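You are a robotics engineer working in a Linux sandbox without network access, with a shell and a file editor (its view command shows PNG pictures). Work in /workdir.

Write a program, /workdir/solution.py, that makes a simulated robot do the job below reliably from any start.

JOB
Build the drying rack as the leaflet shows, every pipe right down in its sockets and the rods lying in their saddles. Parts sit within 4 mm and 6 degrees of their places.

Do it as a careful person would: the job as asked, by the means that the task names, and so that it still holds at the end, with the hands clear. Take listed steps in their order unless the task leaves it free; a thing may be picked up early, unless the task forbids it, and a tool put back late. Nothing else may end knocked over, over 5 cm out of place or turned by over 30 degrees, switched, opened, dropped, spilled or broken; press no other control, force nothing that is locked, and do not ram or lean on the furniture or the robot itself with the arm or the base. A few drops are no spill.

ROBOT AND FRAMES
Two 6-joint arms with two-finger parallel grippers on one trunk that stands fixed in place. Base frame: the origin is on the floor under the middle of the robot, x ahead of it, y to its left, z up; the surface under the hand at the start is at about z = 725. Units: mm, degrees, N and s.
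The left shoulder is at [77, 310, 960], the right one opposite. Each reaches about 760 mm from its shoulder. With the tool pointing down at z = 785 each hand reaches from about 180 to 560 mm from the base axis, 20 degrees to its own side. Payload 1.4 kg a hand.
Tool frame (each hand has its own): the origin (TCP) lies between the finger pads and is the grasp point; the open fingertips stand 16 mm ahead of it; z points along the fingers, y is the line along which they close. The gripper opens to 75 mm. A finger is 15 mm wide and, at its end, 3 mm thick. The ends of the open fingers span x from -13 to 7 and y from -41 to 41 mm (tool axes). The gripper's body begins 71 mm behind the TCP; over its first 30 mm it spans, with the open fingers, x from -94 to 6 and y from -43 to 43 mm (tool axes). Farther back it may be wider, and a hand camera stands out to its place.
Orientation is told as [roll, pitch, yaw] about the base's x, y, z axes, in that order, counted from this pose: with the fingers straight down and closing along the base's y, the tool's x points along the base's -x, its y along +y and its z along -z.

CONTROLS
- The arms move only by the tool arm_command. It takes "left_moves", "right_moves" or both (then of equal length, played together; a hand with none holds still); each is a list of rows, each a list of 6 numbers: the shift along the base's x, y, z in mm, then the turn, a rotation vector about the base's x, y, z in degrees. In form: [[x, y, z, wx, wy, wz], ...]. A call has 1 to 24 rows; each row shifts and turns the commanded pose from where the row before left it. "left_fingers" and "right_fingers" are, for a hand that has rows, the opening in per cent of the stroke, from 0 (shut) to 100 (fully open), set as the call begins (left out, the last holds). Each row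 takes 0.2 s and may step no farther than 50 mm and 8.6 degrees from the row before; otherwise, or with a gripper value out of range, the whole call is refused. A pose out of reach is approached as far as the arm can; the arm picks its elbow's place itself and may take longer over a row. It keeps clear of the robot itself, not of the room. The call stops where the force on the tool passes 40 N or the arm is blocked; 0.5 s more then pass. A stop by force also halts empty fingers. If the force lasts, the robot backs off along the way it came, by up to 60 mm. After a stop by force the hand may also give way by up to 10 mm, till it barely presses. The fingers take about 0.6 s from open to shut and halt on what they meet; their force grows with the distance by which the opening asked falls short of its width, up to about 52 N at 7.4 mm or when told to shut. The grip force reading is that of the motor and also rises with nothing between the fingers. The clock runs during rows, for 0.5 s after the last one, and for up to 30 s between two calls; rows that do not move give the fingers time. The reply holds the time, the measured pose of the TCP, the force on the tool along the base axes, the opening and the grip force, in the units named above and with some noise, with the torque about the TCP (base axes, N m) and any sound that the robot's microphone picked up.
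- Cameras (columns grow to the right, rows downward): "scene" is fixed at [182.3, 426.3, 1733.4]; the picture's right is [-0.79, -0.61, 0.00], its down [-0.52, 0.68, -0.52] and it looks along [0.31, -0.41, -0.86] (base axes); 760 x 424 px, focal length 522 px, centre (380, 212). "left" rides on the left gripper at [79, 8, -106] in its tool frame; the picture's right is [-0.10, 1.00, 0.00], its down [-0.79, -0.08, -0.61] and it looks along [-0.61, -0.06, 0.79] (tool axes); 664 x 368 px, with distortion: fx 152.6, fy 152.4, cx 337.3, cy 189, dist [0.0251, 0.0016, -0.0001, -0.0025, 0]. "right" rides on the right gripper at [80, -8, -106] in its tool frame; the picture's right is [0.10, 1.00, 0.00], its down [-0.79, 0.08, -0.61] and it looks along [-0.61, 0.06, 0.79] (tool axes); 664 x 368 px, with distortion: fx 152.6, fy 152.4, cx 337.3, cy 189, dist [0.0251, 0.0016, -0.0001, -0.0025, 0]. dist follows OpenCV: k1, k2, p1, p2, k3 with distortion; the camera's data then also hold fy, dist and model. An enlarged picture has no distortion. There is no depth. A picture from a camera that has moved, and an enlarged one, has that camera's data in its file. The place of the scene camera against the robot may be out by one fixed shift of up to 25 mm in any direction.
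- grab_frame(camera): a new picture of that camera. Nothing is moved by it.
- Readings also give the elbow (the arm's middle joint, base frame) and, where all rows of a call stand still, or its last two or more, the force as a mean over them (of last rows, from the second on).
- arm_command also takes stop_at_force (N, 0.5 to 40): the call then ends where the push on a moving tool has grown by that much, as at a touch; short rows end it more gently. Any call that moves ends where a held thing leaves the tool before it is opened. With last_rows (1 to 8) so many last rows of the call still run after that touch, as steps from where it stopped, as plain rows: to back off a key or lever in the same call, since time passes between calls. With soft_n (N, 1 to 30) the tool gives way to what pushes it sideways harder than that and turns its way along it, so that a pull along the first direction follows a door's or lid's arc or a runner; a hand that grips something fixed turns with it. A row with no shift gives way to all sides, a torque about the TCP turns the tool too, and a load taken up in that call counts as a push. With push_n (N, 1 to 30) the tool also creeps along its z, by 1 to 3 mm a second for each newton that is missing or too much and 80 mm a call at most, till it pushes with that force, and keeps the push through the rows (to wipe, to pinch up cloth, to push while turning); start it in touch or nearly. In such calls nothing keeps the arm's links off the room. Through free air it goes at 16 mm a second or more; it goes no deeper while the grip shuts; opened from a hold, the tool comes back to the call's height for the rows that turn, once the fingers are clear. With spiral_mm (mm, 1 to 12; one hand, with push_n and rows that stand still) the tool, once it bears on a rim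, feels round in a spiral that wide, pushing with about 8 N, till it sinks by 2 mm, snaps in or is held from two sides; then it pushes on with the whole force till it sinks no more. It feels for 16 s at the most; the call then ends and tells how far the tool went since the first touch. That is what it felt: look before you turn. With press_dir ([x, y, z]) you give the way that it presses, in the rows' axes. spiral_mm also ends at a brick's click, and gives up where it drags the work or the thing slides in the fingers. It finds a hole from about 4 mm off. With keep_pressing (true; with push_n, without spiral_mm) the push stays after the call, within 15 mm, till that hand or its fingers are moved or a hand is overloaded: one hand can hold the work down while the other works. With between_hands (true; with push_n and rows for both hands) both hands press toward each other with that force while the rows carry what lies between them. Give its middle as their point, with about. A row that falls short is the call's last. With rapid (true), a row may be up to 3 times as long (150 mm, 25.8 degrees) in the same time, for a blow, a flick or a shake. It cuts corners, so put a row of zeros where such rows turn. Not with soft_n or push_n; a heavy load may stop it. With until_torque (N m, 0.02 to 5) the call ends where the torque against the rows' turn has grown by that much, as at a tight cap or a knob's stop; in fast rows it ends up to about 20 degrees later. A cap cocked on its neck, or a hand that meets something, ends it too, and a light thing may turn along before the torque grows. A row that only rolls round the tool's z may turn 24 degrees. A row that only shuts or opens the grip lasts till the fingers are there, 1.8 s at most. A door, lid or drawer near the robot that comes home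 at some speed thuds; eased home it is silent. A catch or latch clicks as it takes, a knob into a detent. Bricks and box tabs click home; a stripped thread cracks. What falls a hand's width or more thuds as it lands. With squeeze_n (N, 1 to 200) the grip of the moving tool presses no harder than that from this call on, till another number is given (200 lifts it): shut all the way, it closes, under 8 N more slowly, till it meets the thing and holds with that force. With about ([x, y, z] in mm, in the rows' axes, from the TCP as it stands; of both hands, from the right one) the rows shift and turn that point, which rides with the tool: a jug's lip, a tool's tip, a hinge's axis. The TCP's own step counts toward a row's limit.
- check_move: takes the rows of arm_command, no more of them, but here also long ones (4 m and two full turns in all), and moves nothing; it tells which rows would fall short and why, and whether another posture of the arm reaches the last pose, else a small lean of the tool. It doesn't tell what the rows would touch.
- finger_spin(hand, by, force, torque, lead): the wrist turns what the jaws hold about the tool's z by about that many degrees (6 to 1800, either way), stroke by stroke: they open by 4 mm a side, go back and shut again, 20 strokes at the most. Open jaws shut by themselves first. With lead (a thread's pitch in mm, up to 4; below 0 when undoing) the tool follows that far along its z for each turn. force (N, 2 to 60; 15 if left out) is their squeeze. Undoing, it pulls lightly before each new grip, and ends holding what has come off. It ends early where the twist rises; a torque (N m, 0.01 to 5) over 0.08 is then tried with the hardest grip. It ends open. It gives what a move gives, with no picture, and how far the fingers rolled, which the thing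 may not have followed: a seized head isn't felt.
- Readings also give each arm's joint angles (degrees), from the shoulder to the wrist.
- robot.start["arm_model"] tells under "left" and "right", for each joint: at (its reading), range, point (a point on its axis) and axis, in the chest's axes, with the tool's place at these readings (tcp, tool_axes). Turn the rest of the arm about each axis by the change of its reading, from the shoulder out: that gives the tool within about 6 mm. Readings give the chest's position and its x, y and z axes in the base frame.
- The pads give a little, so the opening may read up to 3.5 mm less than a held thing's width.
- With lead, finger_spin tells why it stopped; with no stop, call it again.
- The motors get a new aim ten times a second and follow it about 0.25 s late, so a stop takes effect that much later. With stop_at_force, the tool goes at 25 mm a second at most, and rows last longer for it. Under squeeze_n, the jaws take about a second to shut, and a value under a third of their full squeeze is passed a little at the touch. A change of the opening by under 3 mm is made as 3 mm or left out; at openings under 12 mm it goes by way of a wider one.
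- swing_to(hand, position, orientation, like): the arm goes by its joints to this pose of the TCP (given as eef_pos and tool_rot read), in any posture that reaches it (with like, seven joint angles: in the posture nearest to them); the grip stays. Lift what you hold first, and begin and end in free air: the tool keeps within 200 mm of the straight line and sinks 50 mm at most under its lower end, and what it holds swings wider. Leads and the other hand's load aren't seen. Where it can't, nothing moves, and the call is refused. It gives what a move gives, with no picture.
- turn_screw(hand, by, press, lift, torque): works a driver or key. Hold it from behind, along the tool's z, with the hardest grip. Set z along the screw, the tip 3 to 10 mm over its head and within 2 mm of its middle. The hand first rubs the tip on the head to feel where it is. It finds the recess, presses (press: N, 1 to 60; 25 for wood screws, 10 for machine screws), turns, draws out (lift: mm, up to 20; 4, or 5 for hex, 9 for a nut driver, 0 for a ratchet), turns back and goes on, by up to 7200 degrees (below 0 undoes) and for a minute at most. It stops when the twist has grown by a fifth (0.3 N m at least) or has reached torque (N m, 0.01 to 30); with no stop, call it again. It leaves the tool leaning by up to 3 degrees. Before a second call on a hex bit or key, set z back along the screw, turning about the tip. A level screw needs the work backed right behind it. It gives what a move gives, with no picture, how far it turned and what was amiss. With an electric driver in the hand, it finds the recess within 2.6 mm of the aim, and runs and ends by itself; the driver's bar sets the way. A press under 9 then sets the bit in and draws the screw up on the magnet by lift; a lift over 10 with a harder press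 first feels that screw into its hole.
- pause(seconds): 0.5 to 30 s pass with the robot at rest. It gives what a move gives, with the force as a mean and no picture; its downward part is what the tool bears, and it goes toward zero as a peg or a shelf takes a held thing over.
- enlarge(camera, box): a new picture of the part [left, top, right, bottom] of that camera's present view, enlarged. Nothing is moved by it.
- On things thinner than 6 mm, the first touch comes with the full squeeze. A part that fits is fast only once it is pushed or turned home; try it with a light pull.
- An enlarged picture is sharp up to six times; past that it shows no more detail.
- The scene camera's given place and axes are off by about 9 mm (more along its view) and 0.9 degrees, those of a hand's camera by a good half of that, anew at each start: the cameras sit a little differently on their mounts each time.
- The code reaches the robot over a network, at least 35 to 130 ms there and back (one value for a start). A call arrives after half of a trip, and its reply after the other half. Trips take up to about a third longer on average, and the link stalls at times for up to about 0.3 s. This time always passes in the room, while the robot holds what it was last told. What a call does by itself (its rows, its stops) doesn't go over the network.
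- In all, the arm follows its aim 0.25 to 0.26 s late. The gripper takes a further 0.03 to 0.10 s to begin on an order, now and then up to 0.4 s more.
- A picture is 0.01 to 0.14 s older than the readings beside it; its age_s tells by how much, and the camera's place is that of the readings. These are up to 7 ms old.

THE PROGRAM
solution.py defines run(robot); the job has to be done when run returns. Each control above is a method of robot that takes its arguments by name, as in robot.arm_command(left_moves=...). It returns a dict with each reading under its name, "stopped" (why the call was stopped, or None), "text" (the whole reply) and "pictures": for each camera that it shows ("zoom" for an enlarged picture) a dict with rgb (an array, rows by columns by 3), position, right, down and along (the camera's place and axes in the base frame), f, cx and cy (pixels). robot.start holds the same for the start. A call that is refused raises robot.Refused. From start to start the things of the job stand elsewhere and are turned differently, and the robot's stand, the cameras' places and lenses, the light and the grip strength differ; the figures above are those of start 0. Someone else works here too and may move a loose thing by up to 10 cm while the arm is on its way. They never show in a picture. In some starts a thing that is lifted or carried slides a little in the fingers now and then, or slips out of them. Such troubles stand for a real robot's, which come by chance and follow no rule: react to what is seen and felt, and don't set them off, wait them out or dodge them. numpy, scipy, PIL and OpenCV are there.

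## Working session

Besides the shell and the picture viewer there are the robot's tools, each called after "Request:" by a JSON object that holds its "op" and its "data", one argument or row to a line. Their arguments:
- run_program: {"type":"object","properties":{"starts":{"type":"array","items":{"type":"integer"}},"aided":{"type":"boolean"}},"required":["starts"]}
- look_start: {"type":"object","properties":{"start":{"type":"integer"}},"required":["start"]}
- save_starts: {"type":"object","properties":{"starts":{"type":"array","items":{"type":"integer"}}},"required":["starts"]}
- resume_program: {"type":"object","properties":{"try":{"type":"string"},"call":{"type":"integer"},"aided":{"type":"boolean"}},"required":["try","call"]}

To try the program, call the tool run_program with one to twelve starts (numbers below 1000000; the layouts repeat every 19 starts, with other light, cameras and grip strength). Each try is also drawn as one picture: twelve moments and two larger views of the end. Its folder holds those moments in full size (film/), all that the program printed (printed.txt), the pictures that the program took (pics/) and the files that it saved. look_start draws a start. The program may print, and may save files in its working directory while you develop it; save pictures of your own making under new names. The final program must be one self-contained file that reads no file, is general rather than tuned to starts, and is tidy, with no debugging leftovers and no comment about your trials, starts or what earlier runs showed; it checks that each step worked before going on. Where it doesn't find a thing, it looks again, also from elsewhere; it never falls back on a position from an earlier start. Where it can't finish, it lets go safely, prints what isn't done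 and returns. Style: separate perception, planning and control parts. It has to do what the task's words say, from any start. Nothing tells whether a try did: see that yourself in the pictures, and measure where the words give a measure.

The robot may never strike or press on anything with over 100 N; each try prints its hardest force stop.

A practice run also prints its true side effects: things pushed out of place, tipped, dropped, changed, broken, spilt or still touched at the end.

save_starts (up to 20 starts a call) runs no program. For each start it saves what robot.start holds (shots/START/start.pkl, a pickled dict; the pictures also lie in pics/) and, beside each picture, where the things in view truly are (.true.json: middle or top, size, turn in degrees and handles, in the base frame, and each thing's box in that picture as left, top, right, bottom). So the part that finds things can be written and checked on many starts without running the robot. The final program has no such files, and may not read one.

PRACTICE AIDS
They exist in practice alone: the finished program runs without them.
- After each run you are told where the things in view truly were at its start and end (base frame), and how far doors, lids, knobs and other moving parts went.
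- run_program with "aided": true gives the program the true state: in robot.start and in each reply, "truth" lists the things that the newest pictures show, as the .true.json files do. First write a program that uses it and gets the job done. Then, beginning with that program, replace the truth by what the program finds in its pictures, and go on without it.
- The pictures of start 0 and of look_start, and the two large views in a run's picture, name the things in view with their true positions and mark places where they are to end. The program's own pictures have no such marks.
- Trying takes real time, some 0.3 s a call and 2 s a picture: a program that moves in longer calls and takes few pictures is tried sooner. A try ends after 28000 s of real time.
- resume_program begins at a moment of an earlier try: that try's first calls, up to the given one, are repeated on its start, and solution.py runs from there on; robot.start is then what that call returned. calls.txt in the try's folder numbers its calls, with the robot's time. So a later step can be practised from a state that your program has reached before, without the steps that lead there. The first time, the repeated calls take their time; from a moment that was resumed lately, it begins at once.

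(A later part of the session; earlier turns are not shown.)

Request:
{"op": "run_program", "data": {
  "starts": [278,316,500,501,502,503,504,505,506,507,508,509]
}}

```text
start 278: the program ran to its end; ended at 1503 s after 852 calls; force stops 0; side effects: none; picture: runs/033_start278/film.png
truly, at the start (base frame, mm): drying rack base middle [523.0, -102.0, 745.0], turned -100.0 degrees; long pipe middle [589.0, 168.0, 794.0], turned -91.0 degrees; long pipe middle [588.0, 112.0, 794.0], turned -91.0 degrees; long pipe middle [649.0, 167.0, 794.0], turned -91.0 degrees; long pipe middle [648.0, 111.0, 794.0], turned -91.0 degrees; tee rail middle [674.0, 224.0, 750.0], turned 90.0 degrees; drying rod middle [558.0, -305.0, 748.0], turned -2.0 degrees; tee rail middle [558.0, 387.0, 750.0], turned -16.0 degrees; drying rod middle [556.0, -345.0, 748.0], turned -2.0 degrees; short pipe middle [470.0, 171.0, 779.0], turned -91.0 degrees; short pipe middle [468.0, 115.0, 779.0], turned -91.0 degrees; short pipe middle [529.0, 170.0, 779.0], turned -91.0 degrees; short pipe middle [528.0, 114.0, 779.0], turned -91.0 degrees; elbow rail middle [564.0, -482.0, 750.0], turned -92.0 degrees; drying rod middle [555.0, -385.0, 748.0], turned -2.0 degrees; elbow rail middle [535.0, -621.0, 750.0], turned -63.0 degrees
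truly, at the end (base frame, mm): drying rack base middle [523.0, -102.0, 745.0], turned -100.0 degrees; long pipe middle [623.0, 3.0, 803.0], turned -112.0 degrees; long pipe middle [582.0, -234.0, 803.0], turned 171.0 degrees; long pipe middle [424.0, -206.0, 803.0], turned -127.0 degrees; long pipe middle [466.0, 30.0, 803.0], turned -160.0 degrees; tee rail middle [545.0, 17.0, 865.0], turned 80.0 degrees; drying rod middle [486.0, -92.0, 972.0], turned 80.0 degrees; tee rail middle [504.0, -220.0, 865.0], turned 80.0 degrees; drying rod middle [563.0, -110.0, 883.0], turned 80.0 degrees; short pipe middle [624.0, 3.0, 907.0], turned -121.0 degrees; short pipe middle [583.0, -234.0, 907.0], turned -130.0 degrees; short pipe middle [466.0, 31.0, 907.0], turned -130.0 degrees; short pipe middle [425.0, -207.0, 907.0], turned -19.0 degrees; elbow rail middle [546.0, 17.0, 954.0], turned -100.0 degrees; drying rod middle [485.0, -94.0, 883.0], turned 80.0 degrees; elbow rail middle [504.0, -221.0, 954.0], turned -100.0 degrees
[72] Trouble: the hand did not get round the long pipe.
[229] Trouble: stopped in row 7 (left hand): the held thing left the tool; the commanded pose is now the measured one.
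[852] The rack is built.

start 316: the program ran to its end; ended at 1681 s after 920 calls; force stops 0; side effects: none; picture: runs/033_start316/film.png
truly, at the start (base frame, mm): drying rack base middle [523.0, -102.0, 745.0], turned -100.0 degrees; long pipe middle [590.0, 168.0, 794.0], turned -91.0 degrees; long pipe middle [588.0, 112.0, 794.0], turned -91.0 degrees; long pipe middle [649.0, 167.0, 794.0], turned -91.0 degrees; long pipe middle [648.0, 111.0, 794.0], turned -91.0 degrees; tee rail middle [674.0, 224.0, 750.0], turned 90.0 degrees; drying rod middle [558.0, -305.0, 748.0], turned -2.0 degrees; tee rail middle [558.0, 387.0, 750.0], turned -16.0 degrees; drying rod middle [556.0, -345.0, 748.0], turned -2.0 degrees; short pipe middle [470.0, 171.0, 779.0], turned -91.0 degrees; short pipe middle [468.0, 115.0, 779.0], turned -91.0 degrees; short pipe middle [530.0, 169.0, 779.0], turned -91.0 degrees; short pipe middle [528.0, 113.0, 779.0], turned -91.0 degrees; elbow rail middle [564.0, -482.0, 750.0], turned -92.0 degrees; drying rod middle [555.0, -385.0, 748.0], turned -2.0 degrees; elbow rail middle [534.0, -621.0, 750.0], turned -63.0 degrees
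truly, at the end (base frame, mm): drying rack base middle [523.0, -102.0, 745.0], turned -100.0 degrees; long pipe middle [623.0, 2.0, 802.0], turned -100.0 degrees; long pipe middle [582.0, -234.0, 802.0], turned 174.0 degrees; long pipe middle [424.0, -206.0, 802.0], turned -130.0 degrees; long pipe middle [466.0, 30.0, 802.0], turned -165.0 degrees; tee rail middle [545.0, 16.0, 865.0], turned 80.0 degrees; drying rod middle [486.0, -91.0, 972.0], turned 80.0 degrees; tee rail middle [504.0, -220.0, 865.0], turned -100.0 degrees; drying rod middle [563.0, -112.0, 883.0], turned 80.0 degrees; short pipe middle [624.0, 2.0, 906.0], turned -107.0 degrees; short pipe middle [583.0, -233.0, 906.0], turned -130.0 degrees; short pipe middle [466.0, 30.0, 906.0], turned -121.0 degrees; short pipe middle [425.0, -207.0, 907.0], turned -154.0 degrees; elbow rail middle [545.0, 16.0, 954.0], turned -100.0 degrees; drying rod middle [484.0, -98.0, 883.0], turned 80.0 degrees; elbow rail middle [504.0, -220.0, 954.0], turned -100.0 degrees
[135] Trouble: the hand did not get round the long pipe.
[684] Trouble: the elbow rail did not go in.
[920] The rack is built.

start 500: the program ran to its end; ended at 1159 s after 687 calls; force stops 0; side effects: none; picture: runs/033_start500/film.png
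truly, at the start (base frame, mm): drying rack base middle [569.0, 196.0, 745.0], turned -4.0 degrees; long pipe middle [535.0, 412.0, 794.0], turned -90.0 degrees; long pipe middle [535.0, 356.0, 794.0], turned -90.0 degrees; long pipe middle [595.0, 412.0, 794.0], turned -90.0 degrees; long pipe middle [595.0, 356.0, 794.0], turned -90.0 degrees; tee rail middle [555.0, 480.0, 750.0], turned -82.0 degrees; drying rod middle [411.0, 0.0, 748.0], turned -4.0 degrees; tee rail middle [531.0, 561.0, 750.0], turned -89.0 degrees; drying rod middle [409.0, -40.0, 748.0], turned -4.0 degrees; short pipe middle [415.0, 413.0, 779.0], turned -90.0 degrees; short pipe middle [415.0, 357.0, 779.0], turned -90.0 degrees; short pipe middle [475.0, 413.0, 779.0], turned -90.0 degrees; short pipe middle [475.0, 357.0, 779.0], turned -90.0 degrees; elbow rail middle [444.0, -254.0, 750.0], turned -75.0 degrees; drying rod middle [406.0, -80.0, 748.0], turned -4.0 degrees; elbow rail middle [525.0, -391.0, 750.0], turned -112.0 degrees
truly, at the end (base frame, mm): drying rack base middle [569.0, 196.0, 745.0], turned -4.0 degrees; long pipe middle [683.0, 107.0, 802.0], turned -94.0 degrees; long pipe middle [444.0, 125.0, 802.0], turned 86.0 degrees; long pipe middle [694.0, 267.0, 802.0], turned -64.0 degrees; long pipe middle [455.0, 284.0, 802.0], turned -54.0 degrees; tee rail middle [449.0, 204.0, 865.0], turned 176.0 degrees; drying rod middle [574.0, 235.0, 883.0], turned -4.0 degrees; tee rail middle [689.0, 187.0, 865.0], turned 176.0 degrees; drying rod middle [566.0, 156.0, 883.0], turned -4.0 degrees; short pipe middle [683.0, 107.0, 906.0], turned -73.0 degrees; short pipe middle [444.0, 125.0, 906.0], turned -157.0 degrees; short pipe middle [694.0, 266.0, 906.0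], turned -55.0 degrees; short pipe middle [455.0, 284.0, 906.0], turned -35.0 degrees; elbow rail middle [450.0, 204.0, 954.0], turned -4.0 degrees; drying rod middle [571.0, 235.0, 972.0], turned -4.0 degrees; elbow rail middle [689.0, 186.0, 954.0], turned -4.0 degrees
[687] The rack is built.

start 501: the program ran to its end; ended at 1111 s after 668 calls; force stops 0; side effects: none; picture: runs/033_start501/film.png
truly, at the start (base frame, mm): drying rack base middle [436.0, 97.0, 745.0], turned -85.0 degrees; long pipe middle [508.0, 373.0, 794.0], turned -90.0 degrees; long pipe middle [509.0, 317.0, 794.0], turned -90.0 degrees; long pipe middle [568.0, 374.0, 794.0], turned -90.0 degrees; long pipe middle [569.0, 318.0, 794.0], turned -90.0 degrees; tee rail middle [386.0, 453.0, 750.0], turned -86.0 degrees; drying rod middle [441.0, -117.0, 748.0], turned -7.0 degrees; tee rail middle [447.0, 551.0, 750.0], turned 71.0 degrees; drying rod middle [436.0, -156.0, 748.0], turned -7.0 degrees; short pipe middle [388.0, 372.0, 779.0], turned -90.0 degrees; short pipe middle [389.0, 316.0, 779.0], turned -90.0 degrees; short pipe middle [448.0, 373.0, 779.0], turned -90.0 degrees; short pipe middle [449.0, 317.0, 779.0], turned -90.0 degrees; elbow rail middle [370.0, -330.0, 750.0], turned -87.0 degrees; drying rod middle [431.0, -196.0, 748.0], turned -7.0 degrees; elbow rail middle [409.0, -422.0, 750.0], turned 109.0 degrees
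truly, at the end (base frame, mm): drying rack base middle [436.0, 97.0, 745.0], turned -85.0 degrees; long pipe middle [527.0, -16.0, 802.0], turned -84.0 degrees; long pipe middle [505.0, 223.0, 802.0], turned 74.0 degrees; long pipe middle [346.0, 209.0, 802.0], turned -25.0 degrees; long pipe middle [367.0, -30.0, 802.0], turned 146.0 degrees; tee rail middle [426.0, 216.0, 865.0], turned -85.0 degrees; drying rod middle [476.0, 101.0, 883.0], turned -85.0 degrees; tee rail middle [447.0, -22.0, 865.0], turned 95.0 degrees; drying rod middle [398.0, 91.0, 972.0], turned 95.0 degrees; short pipe middle [368.0, -29.0, 907.0], turned -32.0 degrees; short pipe middle [346.0, 209.0, 906.0], turned -65.0 degrees; short pipe middle [527.0, -16.0, 906.0], turned -55.0 degrees; short pipe middle [506.0, 224.0, 906.0], turned 15.0 degrees; elbow rail middle [448.0, -23.0, 954.0], turned -85.0 degrees; drying rod middle [396.0, 94.0, 883.0], turned 95.0 degrees; elbow rail middle [426.0, 216.0, 954.0], turned 95.0 degrees
[668] The rack is built.

start 502: the program ran to its end; ended at 1222 s after 723 calls; force stops 0; side effects: none; picture: runs/033_start502/film.png
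truly, at the start (base frame, mm): drying rack base middle [450.0, 103.0, 745.0], turned -88.0 degrees; long pipe middle [475.0, 364.0, 794.0], turned -87.0 degrees; long pipe middle [477.0, 308.0, 794.0], turned -87.0 degrees; long pipe middle [534.0, 366.0, 794.0], turned -87.0 degrees; long pipe middle [537.0, 310.0, 794.0], turned -87.0 degrees; tee rail middle [629.0, 190.0, 750.0], turned -9.0 degrees; drying rod middle [530.0, -87.0, 748.0], turned 3.0 degrees; tee rail middle [416.0, 475.0, 750.0], turned 104.0 degrees; drying rod middle [532.0, -127.0, 748.0], turned 3.0 degrees; short pipe middle [355.0, 358.0, 779.0], turned -87.0 degrees; short pipe middle [357.0, 302.0, 779.0], turned -87.0 degrees; short pipe middle [415.0, 361.0, 779.0], turned -87.0 degrees; short pipe middle [417.0, 305.0, 779.0], turned -87.0 degrees; elbow rail middle [567.0, -311.0, 750.0], turned 107.0 degrees; drying rod middle [535.0, -167.0, 748.0], turned 3.0 degrees; elbow rail middle [349.0, -335.0, 750.0], turned -32.0 degrees
truly, at the end (base frame, mm): drying rack base middle [450.0, 103.0, 745.0], turned -88.0 degrees; long pipe middle [534.0, -14.0, 803.0], turned -69.0 degrees; long pipe middle [527.0, 226.0, 802.0], turned 23.0 degrees; long pipe middle [374.0, -19.0, 803.0], turned -158.0 degrees; long pipe middle [367.0, 221.0, 802.0], turned 152.0 degrees; tee rail middle [446.0, 223.0, 865.0], turned -88.0 degrees; drying rod middle [410.0, 104.0, 972.0], turned 92.0 degrees; tee rail middle [454.0, -17.0, 865.0], turned 92.0 degrees; drying rod middle [411.0, 101.0, 883.0], turned 92.0 degrees; short pipe middle [374.0, -19.0, 907.0], turned -48.0 degrees; short pipe middle [366.0, 221.0, 906.0], turned 151.0 degrees; short pipe middle [534.0, -14.0, 907.0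], turned -57.0 degrees; short pipe middle [526.0, 225.0, 906.0], turned 1.0 degrees; elbow rail middle [446.0, 223.0, 954.0], turned 92.0 degrees; drying rod middle [489.0, 109.0, 972.0], turned 92.0 degrees; elbow rail middle [454.0, -16.0, 954.0], turned -88.0 degrees
[681] Trouble: a pose was out of reach.
[723] The rack is built.

start 503: the program ran to its end; ended at 1111 s after 674 calls; force stops 0; side effects: none; picture: runs/033_start503/film.png
truly, at the start (base frame, mm): drying rack base middle [483.0, 98.0, 745.0], turned -80.0 degrees; long pipe middle [480.0, 388.0, 794.0], turned -88.0 degrees; long pipe middle [482.0, 332.0, 794.0], turned -88.0 degrees; long pipe middle [540.0, 390.0, 794.0], turned -88.0 degrees; long pipe middle [542.0, 334.0, 794.0], turned -88.0 degrees; tee rail middle [258.0, 374.0, 750.0], turned 9.0 degrees; drying rod middle [480.0, -102.0, 748.0], turned 0.0 degrees; tee rail middle [472.0, 465.0, 750.0], turned 83.0 degrees; drying rod middle [480.0, -142.0, 748.0], turned 0.0 degrees; short pipe middle [360.0, 383.0, 779.0], turned -88.0 degrees; short pipe middle [362.0, 327.0, 779.0], turned -88.0 degrees; short pipe middle [420.0, 386.0, 779.0], turned -88.0 degrees; short pipe middle [422.0, 330.0, 779.0], turned -88.0 degrees; elbow rail middle [471.0, -312.0, 750.0], turned 63.0 degrees; drying rod middle [480.0, -182.0, 748.0], turned 0.0 degrees; elbow rail middle [485.0, -433.0, 750.0], turned -75.0 degrees
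truly, at the end (base frame, mm): drying rack base middle [483.0, 98.0, 745.0], turned -80.0 degrees; long pipe middle [425.0, -35.0, 802.0], turned -119.0 degrees; long pipe middle [541.0, 230.0, 802.0], turned -100.0 degrees; long pipe middle [384.0, 202.0, 802.0], turned 61.0 degrees; long pipe middle [583.0, -6.0, 802.0], turned 160.0 degrees; tee rail middle [463.0, 216.0, 865.0], turned -80.0 degrees; drying rod middle [445.0, 91.0, 972.0], turned 101.0 degrees; tee rail middle [505.0, -20.0, 865.0], turned 100.0 degrees; drying rod middle [524.0, 103.0, 883.0], turned 100.0 degrees; short pipe middle [426.0, -35.0, 906.0], turned -50.0 degrees; short pipe middle [383.0, 202.0, 906.0], turned 160.0 degrees; short pipe middle [584.0, -6.0, 906.0], turned -50.0 degrees; short pipe middle [541.0, 230.0, 906.0], turned -20.0 degrees; elbow rail middle [506.0, -20.0, 954.0], turned 100.0 degrees; drying rod middle [444.0, 91.0, 883.0], turned 100.0 degrees; elbow rail middle [462.0, 215.0, 954.0], turned -80.0 degrees
[674] The rack is built.

start 504: the program ran to its end; ended at 1133 s after 672 calls; force stops 0; side effects: none; picture: runs/033_start504/film.png
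truly, at the start (base frame, mm): drying rack base middle [475.0, 21.0, 745.0], turned -9.0 degrees; long pipe middle [465.0, 275.0, 794.0], turned -87.0 degrees; long pipe middle [468.0, 219.0, 794.0], turned -87.0 degrees; long pipe middle [525.0, 278.0, 794.0], turned -87.0 degrees; long pipe middle [528.0, 222.0, 794.0], turned -87.0 degrees; tee rail middle [403.0, 498.0, 750.0], turned 85.0 degrees; drying rod middle [401.0, -212.0, 748.0], turned -8.0 degrees; tee rail middle [542.0, 357.0, 750.0], turned -94.0 degrees; drying rod middle [396.0, -251.0, 748.0], turned -8.0 degrees; short pipe middle [345.0, 270.0, 779.0], turned -87.0 degrees; short pipe middle [348.0, 214.0, 779.0], turned -87.0 degrees; short pipe middle [405.0, 273.0, 779.0], turned -87.0 degrees; short pipe middle [408.0, 217.0, 779.0], turned -87.0 degrees; elbow rail middle [384.0, -490.0, 750.0], turned -88.0 degrees; drying rod middle [391.0, -291.0, 748.0], turned -8.0 degrees; elbow rail middle [461.0, -418.0, 750.0], turned -95.0 degrees
truly, at the end (base frame, mm): drying rack base middle [475.0, 21.0, 745.0], turned -9.0 degrees; long pipe middle [606.0, 81.0, 803.0], turned -39.0 degrees; long pipe middle [344.0, -40.0, 802.0], turned -29.0 degrees; long pipe middle [581.0, -77.0, 803.0], turned -69.0 degrees; long pipe middle [368.0, 118.0, 802.0], turned 81.0 degrees; tee rail middle [594.0, 2.0, 865.0], turned -9.0 degrees; drying rod middle [484.0, 60.0, 883.0], turned -9.0 degrees; tee rail middle [356.0, 40.0, 865.0], turned 171.0 degrees; drying rod middle [470.0, -19.0, 883.0], turned -9.0 degrees; short pipe middle [368.0, 119.0, 906.0], turned -180.0 degrees; short pipe middle [344.0, -39.0, 906.0], turned -9.0 degrees; short pipe middle [606.0, 82.0, 907.0], turned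 -17.0 degrees; short pipe middle [582.0, -77.0, 907.0], turned -107.0 degrees; elbow rail middle [355.0, 40.0, 954.0], turned -9.0 degrees; drying rod middle [480.0, 61.0, 972.0], turned -9.0 degrees; elbow rail middle [594.0, 3.0, 954.0], turned -9.0 degrees
[495] Trouble: the elbow rail is not where it should be.
[672] The rack is built.

start 505: the program ran to its end; ended at 1441 s after 817 calls; force stops 0; side effects: none; picture: runs/033_start505/film.png
truly, at the start (base frame, mm): drying rack base middle [526.0, -31.0, 745.0], turned 10.0 degrees; long pipe middle [634.0, 253.0, 794.0], turned -99.0 degrees; long pipe middle [625.0, 198.0, 794.0], turned -99.0 degrees; long pipe middle [693.0, 244.0, 794.0], turned -99.0 degrees; long pipe middle [684.0, 188.0, 794.0], turned -99.0 degrees; tee rail middle [544.0, 332.0, 750.0], turned -91.0 degrees; drying rod middle [515.0, -200.0, 748.0], turned 0.0 degrees; tee rail middle [420.0, 467.0, 750.0], turned -132.0 degrees; drying rod middle [515.0, -240.0, 748.0], turned 0.0 degrees; short pipe middle [515.0, 273.0, 779.0], turned -99.0 degrees; short pipe middle [506.0, 218.0, 779.0], turned -99.0 degrees; short pipe middle [575.0, 263.0, 779.0], turned -99.0 degrees; short pipe middle [566.0, 208.0, 779.0], turned -99.0 degrees; elbow rail middle [531.0, -385.0, 750.0], turned -86.0 degrees; drying rod middle [515.0, -280.0, 748.0], turned 0.0 degrees; elbow rail middle [427.0, -515.0, 750.0], turned 111.0 degrees
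truly, at the end (base frame, mm): drying rack base middle [526.0, -31.0, 745.0], turned 10.0 degrees; long pipe middle [630.0, 68.0, 803.0], turned -90.0 degrees; long pipe middle [657.0, -90.0, 803.0], turned -140.0 degrees; long pipe middle [421.0, -131.0, 803.0], turned -172.0 degrees; long pipe middle [394.0, 27.0, 803.0], turned 158.0 degrees; tee rail middle [407.0, -52.0, 865.0], turned -170.0 degrees; drying rod middle [534.0, -70.0, 883.0], turned 10.0 degrees; tee rail middle [644.0, -11.0, 865.0], turned -171.0 degrees; drying rod middle [519.0, 8.0, 972.0], turned 10.0 degrees; short pipe middle [421.0, -130.0, 907.0], turned 134.0 degrees; short pipe middle [657.0, -90.0, 907.0], turned -110.0 degrees; short pipe middle [393.0, 27.0, 907.0], turned 159.0 degrees; short pipe middle [630.0, 68.0, 907.0], turned -141.0 degrees; elbow rail middle [406.0, -51.0, 954.0], turned 10.0 degrees; drying rod middle [531.0, -70.0, 972.0], turned 10.0 degrees; elbow rail middle [644.0, -11.0, 954.0], turned -170.0 degrees
[371] Trouble: stopped in row 5 (right hand): the held thing left the tool; the commanded pose is now the measured one.
[817] The rack is built.

start 506: the program ran to its end; ended at 1164 s after 683 calls; force stops 0; side effects: none; picture: runs/033_start506/film.png
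truly, at the start (base frame, mm): drying rack base middle [523.0, -102.0, 745.0], turned -100.0 degrees; long pipe middle [590.0, 168.0, 794.0], turned -91.0 degrees; long pipe middle [588.0, 112.0, 794.0], turned -91.0 degrees; long pipe middle [649.0, 167.0, 794.0], turned -91.0 degrees; long pipe middle [648.0, 111.0, 794.0], turned -91.0 degrees; tee rail middle [674.0, 224.0, 750.0], turned 90.0 degrees; drying rod middle [558.0, -305.0, 748.0], turned -2.0 degrees; tee rail middle [558.0, 387.0, 750.0], turned -16.0 degrees; drying rod middle [556.0, -345.0, 748.0], turned -2.0 degrees; short pipe middle [470.0, 171.0, 779.0], turned -91.0 degrees; short pipe middle [468.0, 115.0, 779.0], turned -91.0 degrees; short pipe middle [530.0, 169.0, 779.0], turned -91.0 degrees; short pipe middle [528.0, 113.0, 779.0], turned -91.0 degrees; elbow rail middle [564.0, -482.0, 750.0], turned -92.0 degrees; drying rod middle [555.0, -385.0, 748.0], turned -2.0 degrees; elbow rail middle [534.0, -621.0, 750.0], turned -63.0 degrees
truly, at the end (base frame, mm): drying rack base middle [523.0, -102.0, 745.0], turned -100.0 degrees; long pipe middle [623.0, 2.0, 802.0], turned -107.0 degrees; long pipe middle [582.0, -234.0, 802.0], turned -159.0 degrees; long pipe middle [424.0, -207.0, 802.0], turned -130.0 degrees; long pipe middle [466.0, 30.0, 802.0], turned -167.0 degrees; tee rail middle [544.0, 16.0, 865.0], turned 80.0 degrees; drying rod middle [485.0, -95.0, 972.0], turned 80.0 degrees; tee rail middle [504.0, -220.0, 865.0], turned -100.0 degrees; drying rod middle [564.0, -107.0, 883.0], turned 80.0 degrees; short pipe middle [623.0, 2.0, 906.0], turned -110.0 degrees; short pipe middle [583.0, -234.0, 906.0], turned -100.0 degrees; short pipe middle [466.0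, 30.0, 906.0], turned -170.0 degrees; short pipe middle [425.0, -207.0, 906.0], turned -158.0 degrees; elbow rail middle [545.0, 16.0, 954.0], turned -100.0 degrees; drying rod middle [485.0, -95.0, 883.0], turned 80.0 degrees; elbow rail middle [504.0, -221.0, 954.0], turned -99.0 degrees
[683] The rack is built.

start 507: the program ran to its end; ended at 1087 s after 674 calls; force stops 0; side effects: none; picture: runs/033_start507/film.png
truly, at the start (base frame, mm): drying rack base middle [450.0, 127.0, 745.0], turned 4.0 degrees; long pipe middle [491.0, 364.0, 794.0], turned -90.0 degrees; long pipe middle [491.0, 308.0, 794.0], turned -90.0 degrees; long pipe middle [551.0, 363.0, 794.0], turned -90.0 degrees; long pipe middle [551.0, 307.0, 794.0], turned -90.0 degrees; tee rail middle [480.0, 440.0, 750.0], turned 81.0 degrees; drying rod middle [504.0, -100.0, 748.0], turned 8.0 degrees; tee rail middle [504.0, 546.0, 750.0], turned 92.0 degrees; drying rod middle [510.0, -140.0, 748.0], turned 8.0 degrees; short pipe middle [371.0, 364.0, 779.0], turned -90.0 degrees; short pipe middle [371.0, 308.0, 779.0], turned -90.0 degrees; short pipe middle [431.0, 364.0, 779.0], turned -90.0 degrees; short pipe middle [431.0, 308.0, 779.0], turned -90.0 degrees; elbow rail middle [437.0, -422.0, 750.0], turned 93.0 degrees; drying rod middle [515.0, -179.0, 748.0], turned 8.0 degrees; elbow rail middle [477.0, -368.0, 750.0], turned -93.0 degrees
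truly, at the end (base frame, mm): drying rack base middle [450.0, 127.0, 745.0], turned 4.0 degrees; long pipe middle [576.0, 55.0, 802.0], turned -78.0 degrees; long pipe middle [336.0, 39.0, 803.0], turned -86.0 degrees; long pipe middle [564.0, 215.0, 802.0], turned -95.0 degrees; long pipe middle [324.0, 198.0, 803.0], turned -47.0 degrees; tee rail middle [330.0, 119.0, 865.0], turned 4.0 degrees; drying rod middle [454.0, 88.0, 883.0], turned 4.0 degrees; tee rail middle [570.0, 135.0, 865.0], turned 4.0 degrees; drying rod middle [445.0, 167.0, 972.0], turned 4.0 degrees; short pipe middle [336.0, 40.0, 907.0], turned -55.0 degrees; short pipe middle [325.0, 199.0, 907.0], turned -86.0 degrees; short pipe middle [576.0, 55.0, 906.0], turned -47.0 degrees; short pipe middle [564.0, 215.0, 906.0], turned -25.0 degrees; elbow rail middle [330.0, 120.0, 954.0], turned -176.0 degrees; drying rod middle [447.0, 167.0, 883.0], turned 4.0 degrees; elbow rail middle [570.0, 135.0, 954.0], turned 4.0 degrees
[674] The rack is built.

start 508: the program ran to its end; ended at 1074 s after 641 calls; force stops 0; side effects: none; picture: runs/033_start508/film.png
truly, at the start (base frame, mm): drying rack base middle [374.0, 30.0, 745.0], turned -16.0 degrees; long pipe middle [390.0, 318.0, 794.0], turned -74.0 degrees; long pipe middle [406.0, 264.0, 794.0], turned -74.0 degrees; long pipe middle [448.0, 335.0, 794.0], turned -74.0 degrees; long pipe middle [463.0, 281.0, 794.0], turned -74.0 degrees; tee rail middle [316.0, 541.0, 750.0], turned -76.0 degrees; drying rod middle [359.0, -154.0, 748.0], turned -1.0 degrees; tee rail middle [274.0, 447.0, 750.0], turned 81.0 degrees; drying rod middle [359.0, -194.0, 748.0], turned -1.0 degrees; short pipe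 middle [275.0, 284.0, 779.0], turned -74.0 degrees; short pipe middle [291.0, 230.0, 779.0], turned -74.0 degrees; short pipe middle [332.0, 301.0, 779.0], turned -74.0 degrees; short pipe middle [348.0, 247.0, 779.0], turned -74.0 degrees; elbow rail middle [332.0, -351.0, 750.0], turned -90.0 degrees; drying rod middle [358.0, -234.0, 748.0], turned -1.0 degrees; elbow rail middle [424.0, -447.0, 750.0], turned 55.0 degrees
truly, at the end (base frame, mm): drying rack base middle [374.0, 30.0, 745.0], turned -16.0 degrees; long pipe middle [282.0, 141.0, 802.0], turned -47.0 degrees; long pipe middle [236.0, -13.0, 803.0], turned 53.0 degrees; long pipe middle [512.0, 74.0, 802.0], turned -166.0 degrees; long pipe middle [467.0, -80.0, 802.0], turned -175.0 degrees; tee rail middle [489.0, -3.0, 865.0], turned -16.0 degrees; drying rod middle [387.0, 68.0, 883.0], turned -16.0 degrees; tee rail middle [259.0, 64.0, 865.0], turned -16.0 degrees; drying rod middle [362.0, -8.0, 883.0], turned -16.0 degrees; short pipe middle [281.0, 141.0, 906.0], turned -26.0 degrees; short pipe middle [236.0, -12.0, 907.0], turned -26.0 degrees; short pipe middle [511.0, 73.0, 907.0], turned -175.0 degrees; short pipe middle [467.0, -80.0, 907.0], turned -27.0 degrees; elbow rail middle [258.0, 65.0, 954.0], turned -16.0 degrees; drying rod middle [384.0, 70.0, 972.0], turned -17.0 degrees; elbow rail middle [489.0, -4.0, 954.0], turned 164.0 degrees
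[506] Trouble: the elbow rail is not where it should be.
[641] The rack is built.

start 509: the program ran to its end; ended at 1109 s after 671 calls; force stops 0; side effects: none; picture: runs/033_start509/film.png
truly, at the start (base frame, mm): drying rack base middle [351.0, 105.0, 745.0], turned -9.0 degrees; long pipe middle [402.0, 360.0, 794.0], turned -85.0 degrees; long pipe middle [406.0, 305.0, 794.0], turned -85.0 degrees; long pipe middle [462.0, 365.0, 794.0], turned -85.0 degrees; long pipe middle [466.0, 309.0, 794.0], turned -85.0 degrees; tee rail middle [366.0, 425.0, 750.0], turned -89.0 degrees; drying rod middle [314.0, -98.0, 748.0], turned 2.0 degrees; tee rail middle [413.0, 573.0, 750.0], turned 180.0 degrees; drying rod middle [316.0, -138.0, 748.0], turned 2.0 degrees; short pipe middle [282.0, 351.0, 779.0], turned -85.0 degrees; short pipe middle [287.0, 295.0, 779.0], turned -85.0 degrees; short pipe middle [342.0, 356.0, 779.0], turned -85.0 degrees; short pipe middle [347.0, 300.0, 779.0], turned -85.0 degrees; elbow rail middle [328.0, -277.0, 750.0], turned -88.0 degrees; drying rod middle [317.0, -178.0, 748.0], turned 2.0 degrees; elbow rail middle [390.0, -368.0, 750.0], turned 109.0 degrees
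truly, at the end (base frame, mm): drying rack base middle [351.0, 105.0, 745.0], turned -9.0 degrees; long pipe middle [457.0, 7.0, 802.0], turned 40.0 degrees; long pipe middle [482.0, 165.0, 802.0], turned -118.0 degrees; long pipe middle [220.0, 45.0, 803.0], turned 161.0 degrees; long pipe middle [245.0, 203.0, 803.0], turned -179.0 degrees; tee rail middle [233.0, 124.0, 865.0], turned 171.0 degrees; drying rod middle [357.0, 144.0, 883.0], turned -9.0 degrees; tee rail middle [470.0, 86.0, 865.0], turned -9.0 degrees; drying rod middle [344.0, 66.0, 883.0], turned -9.0 degrees; short pipe middle [220.0, 45.0, 907.0], turned -78.0 degrees; short pipe middle [245.0, 203.0, 907.0], turned -151.0 degrees; short pipe middle [483.0, 165.0, 907.0], turned -16.0 degrees; short pipe middle [458.0, 7.0, 907.0], turned 21.0 degrees; elbow rail middle [233.0, 124.0, 954.0], turned -9.0 degrees; drying rod middle [356.0, 146.0, 972.0], turned -9.0 degrees; elbow rail middle [470.0, 87.0, 954.0], turned 171.0 degrees
[671] The rack is built.
```

```bash
cd /workdir; cp solution.py bak/dev033.py; ./build.sh; cmp solution.py bak/clean14.py && echo same-as-clean14; n=$(wc -l < solution.py); head -n $n bak/dev033.py | diff - solution.py | head; grep -H "END cpu" runs/033_*/log.txt; grep -n "open(\|pickle\|np.load\|imwrite\|truth\|_time\|import " solution.py; cat build.sh; ls runs/033_start508 | grep -v "^v\|^s[0-9]"; nproc
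```

```text
2453 solution.py
same-as-clean14
runs/033_start278/log.txt:[852 1503s] END cpu 193 MB 316 real 2715
runs/033_start316/log.txt:[920 1681s] END cpu 314 MB 333 real 2988
runs/033_start500/log.txt:[687 1159s] END cpu 142 MB 296 real 2166
runs/033_start501/log.txt:[668 1111s] END cpu 140 MB 300 real 2032
runs/033_start502/log.txt:[723 1222s] END cpu 153 MB 299 real 2094
runs/033_start503/log.txt:[674 1111s] END cpu 129 MB 295 real 1910
runs/033_start504/log.txt:[672 1133s] END cpu 143 MB 318 real 1931
runs/033_start505/log.txt:[817 1441s] END cpu 202 MB 336 real 2431
runs/033_start506/log.txt:[683 1164s] END cpu 133 MB 300 real 2048
runs/033_start507/log.txt:[674 1086s] END cpu 140 MB 299 real 1870
runs/033_start508/log.txt:[641 1074s] END cpu 140 MB 320 real 1880
runs/033_start509/log.txt:[671 1109s] END cpu 125 MB 299 real 1943
1:import collections
2:import copy
3:import functools
4:import itertools
6:import numpy as np
7:import cv2
8:from scipy.optimize import lsq_linear
9:from scipy.spatial import ConvexHull
#!/bin/bash
# build.sh [extra files]: concatenates the parts into solution.py
cd /workdir; cat src/[a-y]_*.py "$@" > solution.py; python3 -m py_compile solution.py && wc -l solution.py
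calls.txt
film
film.png
log.txt
mot.npy
pics
printed.txt
solution.py
2
```

```bash
cd /workdir; cat tmp/dev.py | head -90
```

```text
# ---------------- development wrappers ----------------
import pickle, os as _os, resource as _res, time as _time, traceback as _tb, builtins as _bi
np.set_printoptions(precision=1,suppress=True,linewidth=250)
U6=np.r_[1,1,1,DEG,DEG,DEG]
_LOG=open('log.txt','w');_W=[None];_PICS=[];_N=[0];_CALL=[0,0.]
def log(*a): _bi.print(f'[{_CALL[0]} {_CALL[1]:.0f}s]',*a,file=_LOG,flush=True)
_NP=[0]
def print(*a):
    log('PRINT',*a);_NP[0]+=1
    if _NP[0]<4 or not str(a[0]).startswith('Trouble'): _bi.print(f'[{_CALL[0]}]',*a)
def _name(w,b): return b.kind.name+'#%d'%w.nodes.index(b) if b.kind else 'base' if b is w.base else 'fingers' if isinstance(b.parent,Hand) else 'block' if b is w.block else 'trial'
def _flush():
    while _PICS:
        p=_PICS.pop(); cv2.imwrite(f'v{p.n:03d}.jpg',p.im[...,::-1],[cv2.IMWRITE_JPEG_QUALITY,80])
def _wrap(cls,name,before=None,after=None):
    f=getattr(cls,name)
    def g(self,*a,**k):
        if before: before(self,*a,**k)
        r=f(self,*a,**k)
        if after: after(r,self,*a,**k)
        return r
    setattr(cls,name,g)
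def _taken(p,self,*a,**k): _flush();_N[0]+=1;p.n=_N[0];p.im=p.rgb.copy();_PICS.append(p)
_wrap(Eyes,'take',None,_taken)
def _fitted(f,self,picture,body,doubt=None):
    nm=_name(self.world,body)
    if nm=='trial' or f.count==0: return
    C=self.world.cameras[picture.name].pose(); d=both(C[:3,:3])@difference(f.T,f.guess)/U6
    log(f'   v{picture.n} {picture.name[0]} f{picture.f:.0f} {nm}{"?" if doubt is not None else ""} s{f.score:.2f} w{f.weakest:.2f} n{f.count} sh{f.share:.2f} z{np.linalg.norm(f.z):.1f} d{d}')
    if doubt is None:
        for u in picture.project(f.samples(f.guess,spacing=12)[0]+f.guess[:3,3]): cv2.circle(picture.im,(int(u[0]*8),int(u[1]*8)),5,(255,255,0),-1,cv2.LINE_AA,3)
_wrap(Eyes,'fit',None,_fitted)
def _acc(self,f,body):
    for u in f.picture.project(f.samples(f.T,spacing=7)[0]+f.T[:3,3]): cv2.circle(f.picture.im,(int(u[0]*8),int(u[1]*8)),5,(255,0,255),-1,cv2.LINE_AA,3)
    if not body.seen_from: log(f'   v{f.picture.n} NEW',_name(self.world,body),f's{f.score:.2f} w{f.weakest:.2f}',(self.world.cameras[f.picture.name].pose()@f.T)[:3,3])
_wrap(Eyes,'accept',_acc)
_wrap(World,'forget',lambda w,b:log('   FORGET',_name(w,b),b.pose()[:3,3]) if b.kind or b.seen_from else None)
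_wrap(Worker,'search',lambda s,k,n:log('SEARCH',k.name,n));_wrap(Worker,'confirm',lambda s,p:log('CONFIRM?',_name(s.world,p),p.pose()[:3,3],p.pose()[:3,2]),lambda r,s,p:log('CONFIRMED',r,p.pose()[:3,3],p.pose()[:3,2],p.pose()[:3,0]));_wrap(Arm,'ease_up',lambda s,h,f:log('  EASEUP',round(h),f[:,2]))
_wrap(Worker,'survey',lambda s,*a:log('SURVEY',a),lambda r,s,*a:log('SURVEYED',[(_name(s.world,b),len(b.seen_from),*b.pose()[:3,3].round().astype(int).tolist()) for b in s.world.things],'ends',s.world.right_end,s.world.back_end))
_lean=lambda T:round(np.degrees(np.arccos(-T[2,2])))
_wrap(Worker,'pick',lambda s,arm,part,T:log('PICK',arm.side,_name(s.world,part),part.pose()[:3,3],'lean',_lean(part.pose()@T),'grip',inv(T)[:3,3],'seated' if part.parent else ''),lambda r,s,arm,part,T:log('  picked w',arm.hand.width,part.T[:3,3]))
_wrap(Worker,'insert',lambda s,arm,place,T:log('INSERT',arm.side,place.kind.name,place.T[:3,3],(s.world.base.pose()@place.T)[:3,3]))
_wrap(Worker,'lower',lambda s,arm,j,rate:log('  LOWER lean',_lean(arm.hand.pose()),j.gaps().ravel(),j.part.T[:3,3]),lambda r,s,arm,j,rate:log('  ->',r,j.gaps().ravel(),arm.reply[arm.side+'_force']))
_wrap(Arm,'trim',lambda s,T,W,*a:setattr(s,'_m',(np.linalg.norm(W@difference(T,s.hand.pose())),_CALL[0])),lambda r,s,T,W,*a:log(f'  trim {s._m[0]:.1f} -> {np.linalg.norm(W@difference(T,s.hand.pose())):.1f} in',_CALL[0]-s._m[1]))
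_wrap(Arm,'pulse',lambda s,step:setattr(s,'_q',s.hand.q.copy()),lambda r,s,step:log('      pulse',np.array2string(step/DEG,precision=2),np.array2string((s.hand.q-s._q)/DEG,precision=2),s.hand.pose()[:3,3],s.reply[s.side+'_force']))
_MOT=[]
_wrap(Arm,'take',None,lambda r,s,reply:_MOT.append(np.r_[_CALL[0],s.side=='left',s.aim,s.hand.q,reply[s.side+'_force'],reply[s.side+'_torque'],reply.get(s.side+'_mean force',[np.nan]*3)]))
_wrap(Arm,'dip',None,lambda r,s,a:log('  dipped',s.hand.pose()[:3,3],s.reply[s.side+'_force']))
_wrap(Job,'recover',lambda s,t:log('RECOVER',repr(t),''.join(_tb.format_tb(t.__traceback__)[-4:]).replace('\n',' ')[-500:]))
class _Robot:
    def __init__(self,r): self._r=r;self.start=r.start;self.Refused=r.Refused
    def __getattr__(self,n):
        def f(**k):
            if _CALL[1]>globals().get('CAP',3000) or _time.time()-_T0>globals().get('REAL',3300): raise KeyError('cap')
            r=getattr(self._r,n)(**k);_CALL[0]+=1;_CALL[1]=r.get('time_s',_CALL[1])
            for l in r['text'].split('\n'):
                if l and n=='arm_command' and not l.startswith(('time_s','left_','right_','chest','left joints allow','right joints allow')): log('TEXT',l[:200])
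            if r.get('stopped'): log('STOPPED',r['text'][:400].replace('\n',' '))
            elif 'sound' in r['text'] or 'hear' in r['text']: log('SOUND',[l for l in r['text'].split('\n') if 'sound' in l or 'hear' in l])
            return r
        return f

def _known():
    g={k:v for k,v in globals().items() if isinstance(v,(type,Kind,Shape)) and not k.startswith('_') and getattr(v,'__module__',__name__)==__name__}
    for k in ('LONG','SHORT','TEE','ELBOW','ROD'):
        g[k+'.shape']=globals()[k].shape
    g['cradle']=ROD.rests[0].holder;g['robot']=_W[0];g['way_out']=way_out
    return g
class _P(pickle.Pickler):
    def persistent_id(self,o):
        if isinstance(o,np.ndarray) and o.dtype==np.uint8 and o.ndim==3: return 'rgb %d %d'%o.shape[:2]
        return self.ids.get(id(o))
class _U(pickle.Unpickler):
    def persistent_load(self,k): return np.zeros((*map(int,k.split()[1:]),3),np.uint8) if k.startswith('rgb ') else _known()[k]
_JOB=[None]
def _save(*a,**k):
    with open(f's{_CALL[0]}.pkl','wb') as f:
        p=_P(f);p.ids={id(v):k for k,v in _known().items()};p.dump((_JOB[0],_CALL,_N))
def _load(path):
    job,c,n=_U(open(path,'rb')).load();_CALL[:]=c;_N[:]=n;_JOB[0]=job
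    return job
_wrap(Job,'__init__',lambda s,r:_JOB.__setitem__(0,s))
_wrap(Job,'fetch',_save);_wrap(Job,'fit',_save)
_wrap(Arm,'press',None,lambda r,s,F,p,w=():log('  pressed',F,len(w),s.hand.pose()[:3,3],s.reply[s.side+'_force']))
_wrap(Arm,'feel',lambda s:setattr(s,'_a',s.aim-s.hand.q),lambda r,s:log('  felt',np.array2string(s.friction/DEG,precision=2)))
_wrap(World,'settle',lambda w,p:log('    settle',p.kind.name,(difference(p.part.T,p.home)/U6)[:3]))
_wrap(Job,'seen_seated',None,lambda r,s,n,pl:log('  SEATED',n,''.join(str(x)[0] for x in r),*[(difference(p.part.T,p.home)/U6)[:5] for p in pl[-2:] if p.part]))
_wrap(Worker,'centre',lambda s,a,j:log('  CENTRE',(difference(inv(s.world.base.pose())@j.part.pose(),j.place.home)/U6)[:3]),lambda r,s,a,j:log('  centred',(difference(inv(s.world.base.pose())@j.part.pose(),j.place.home)/U6)[:3]))
```

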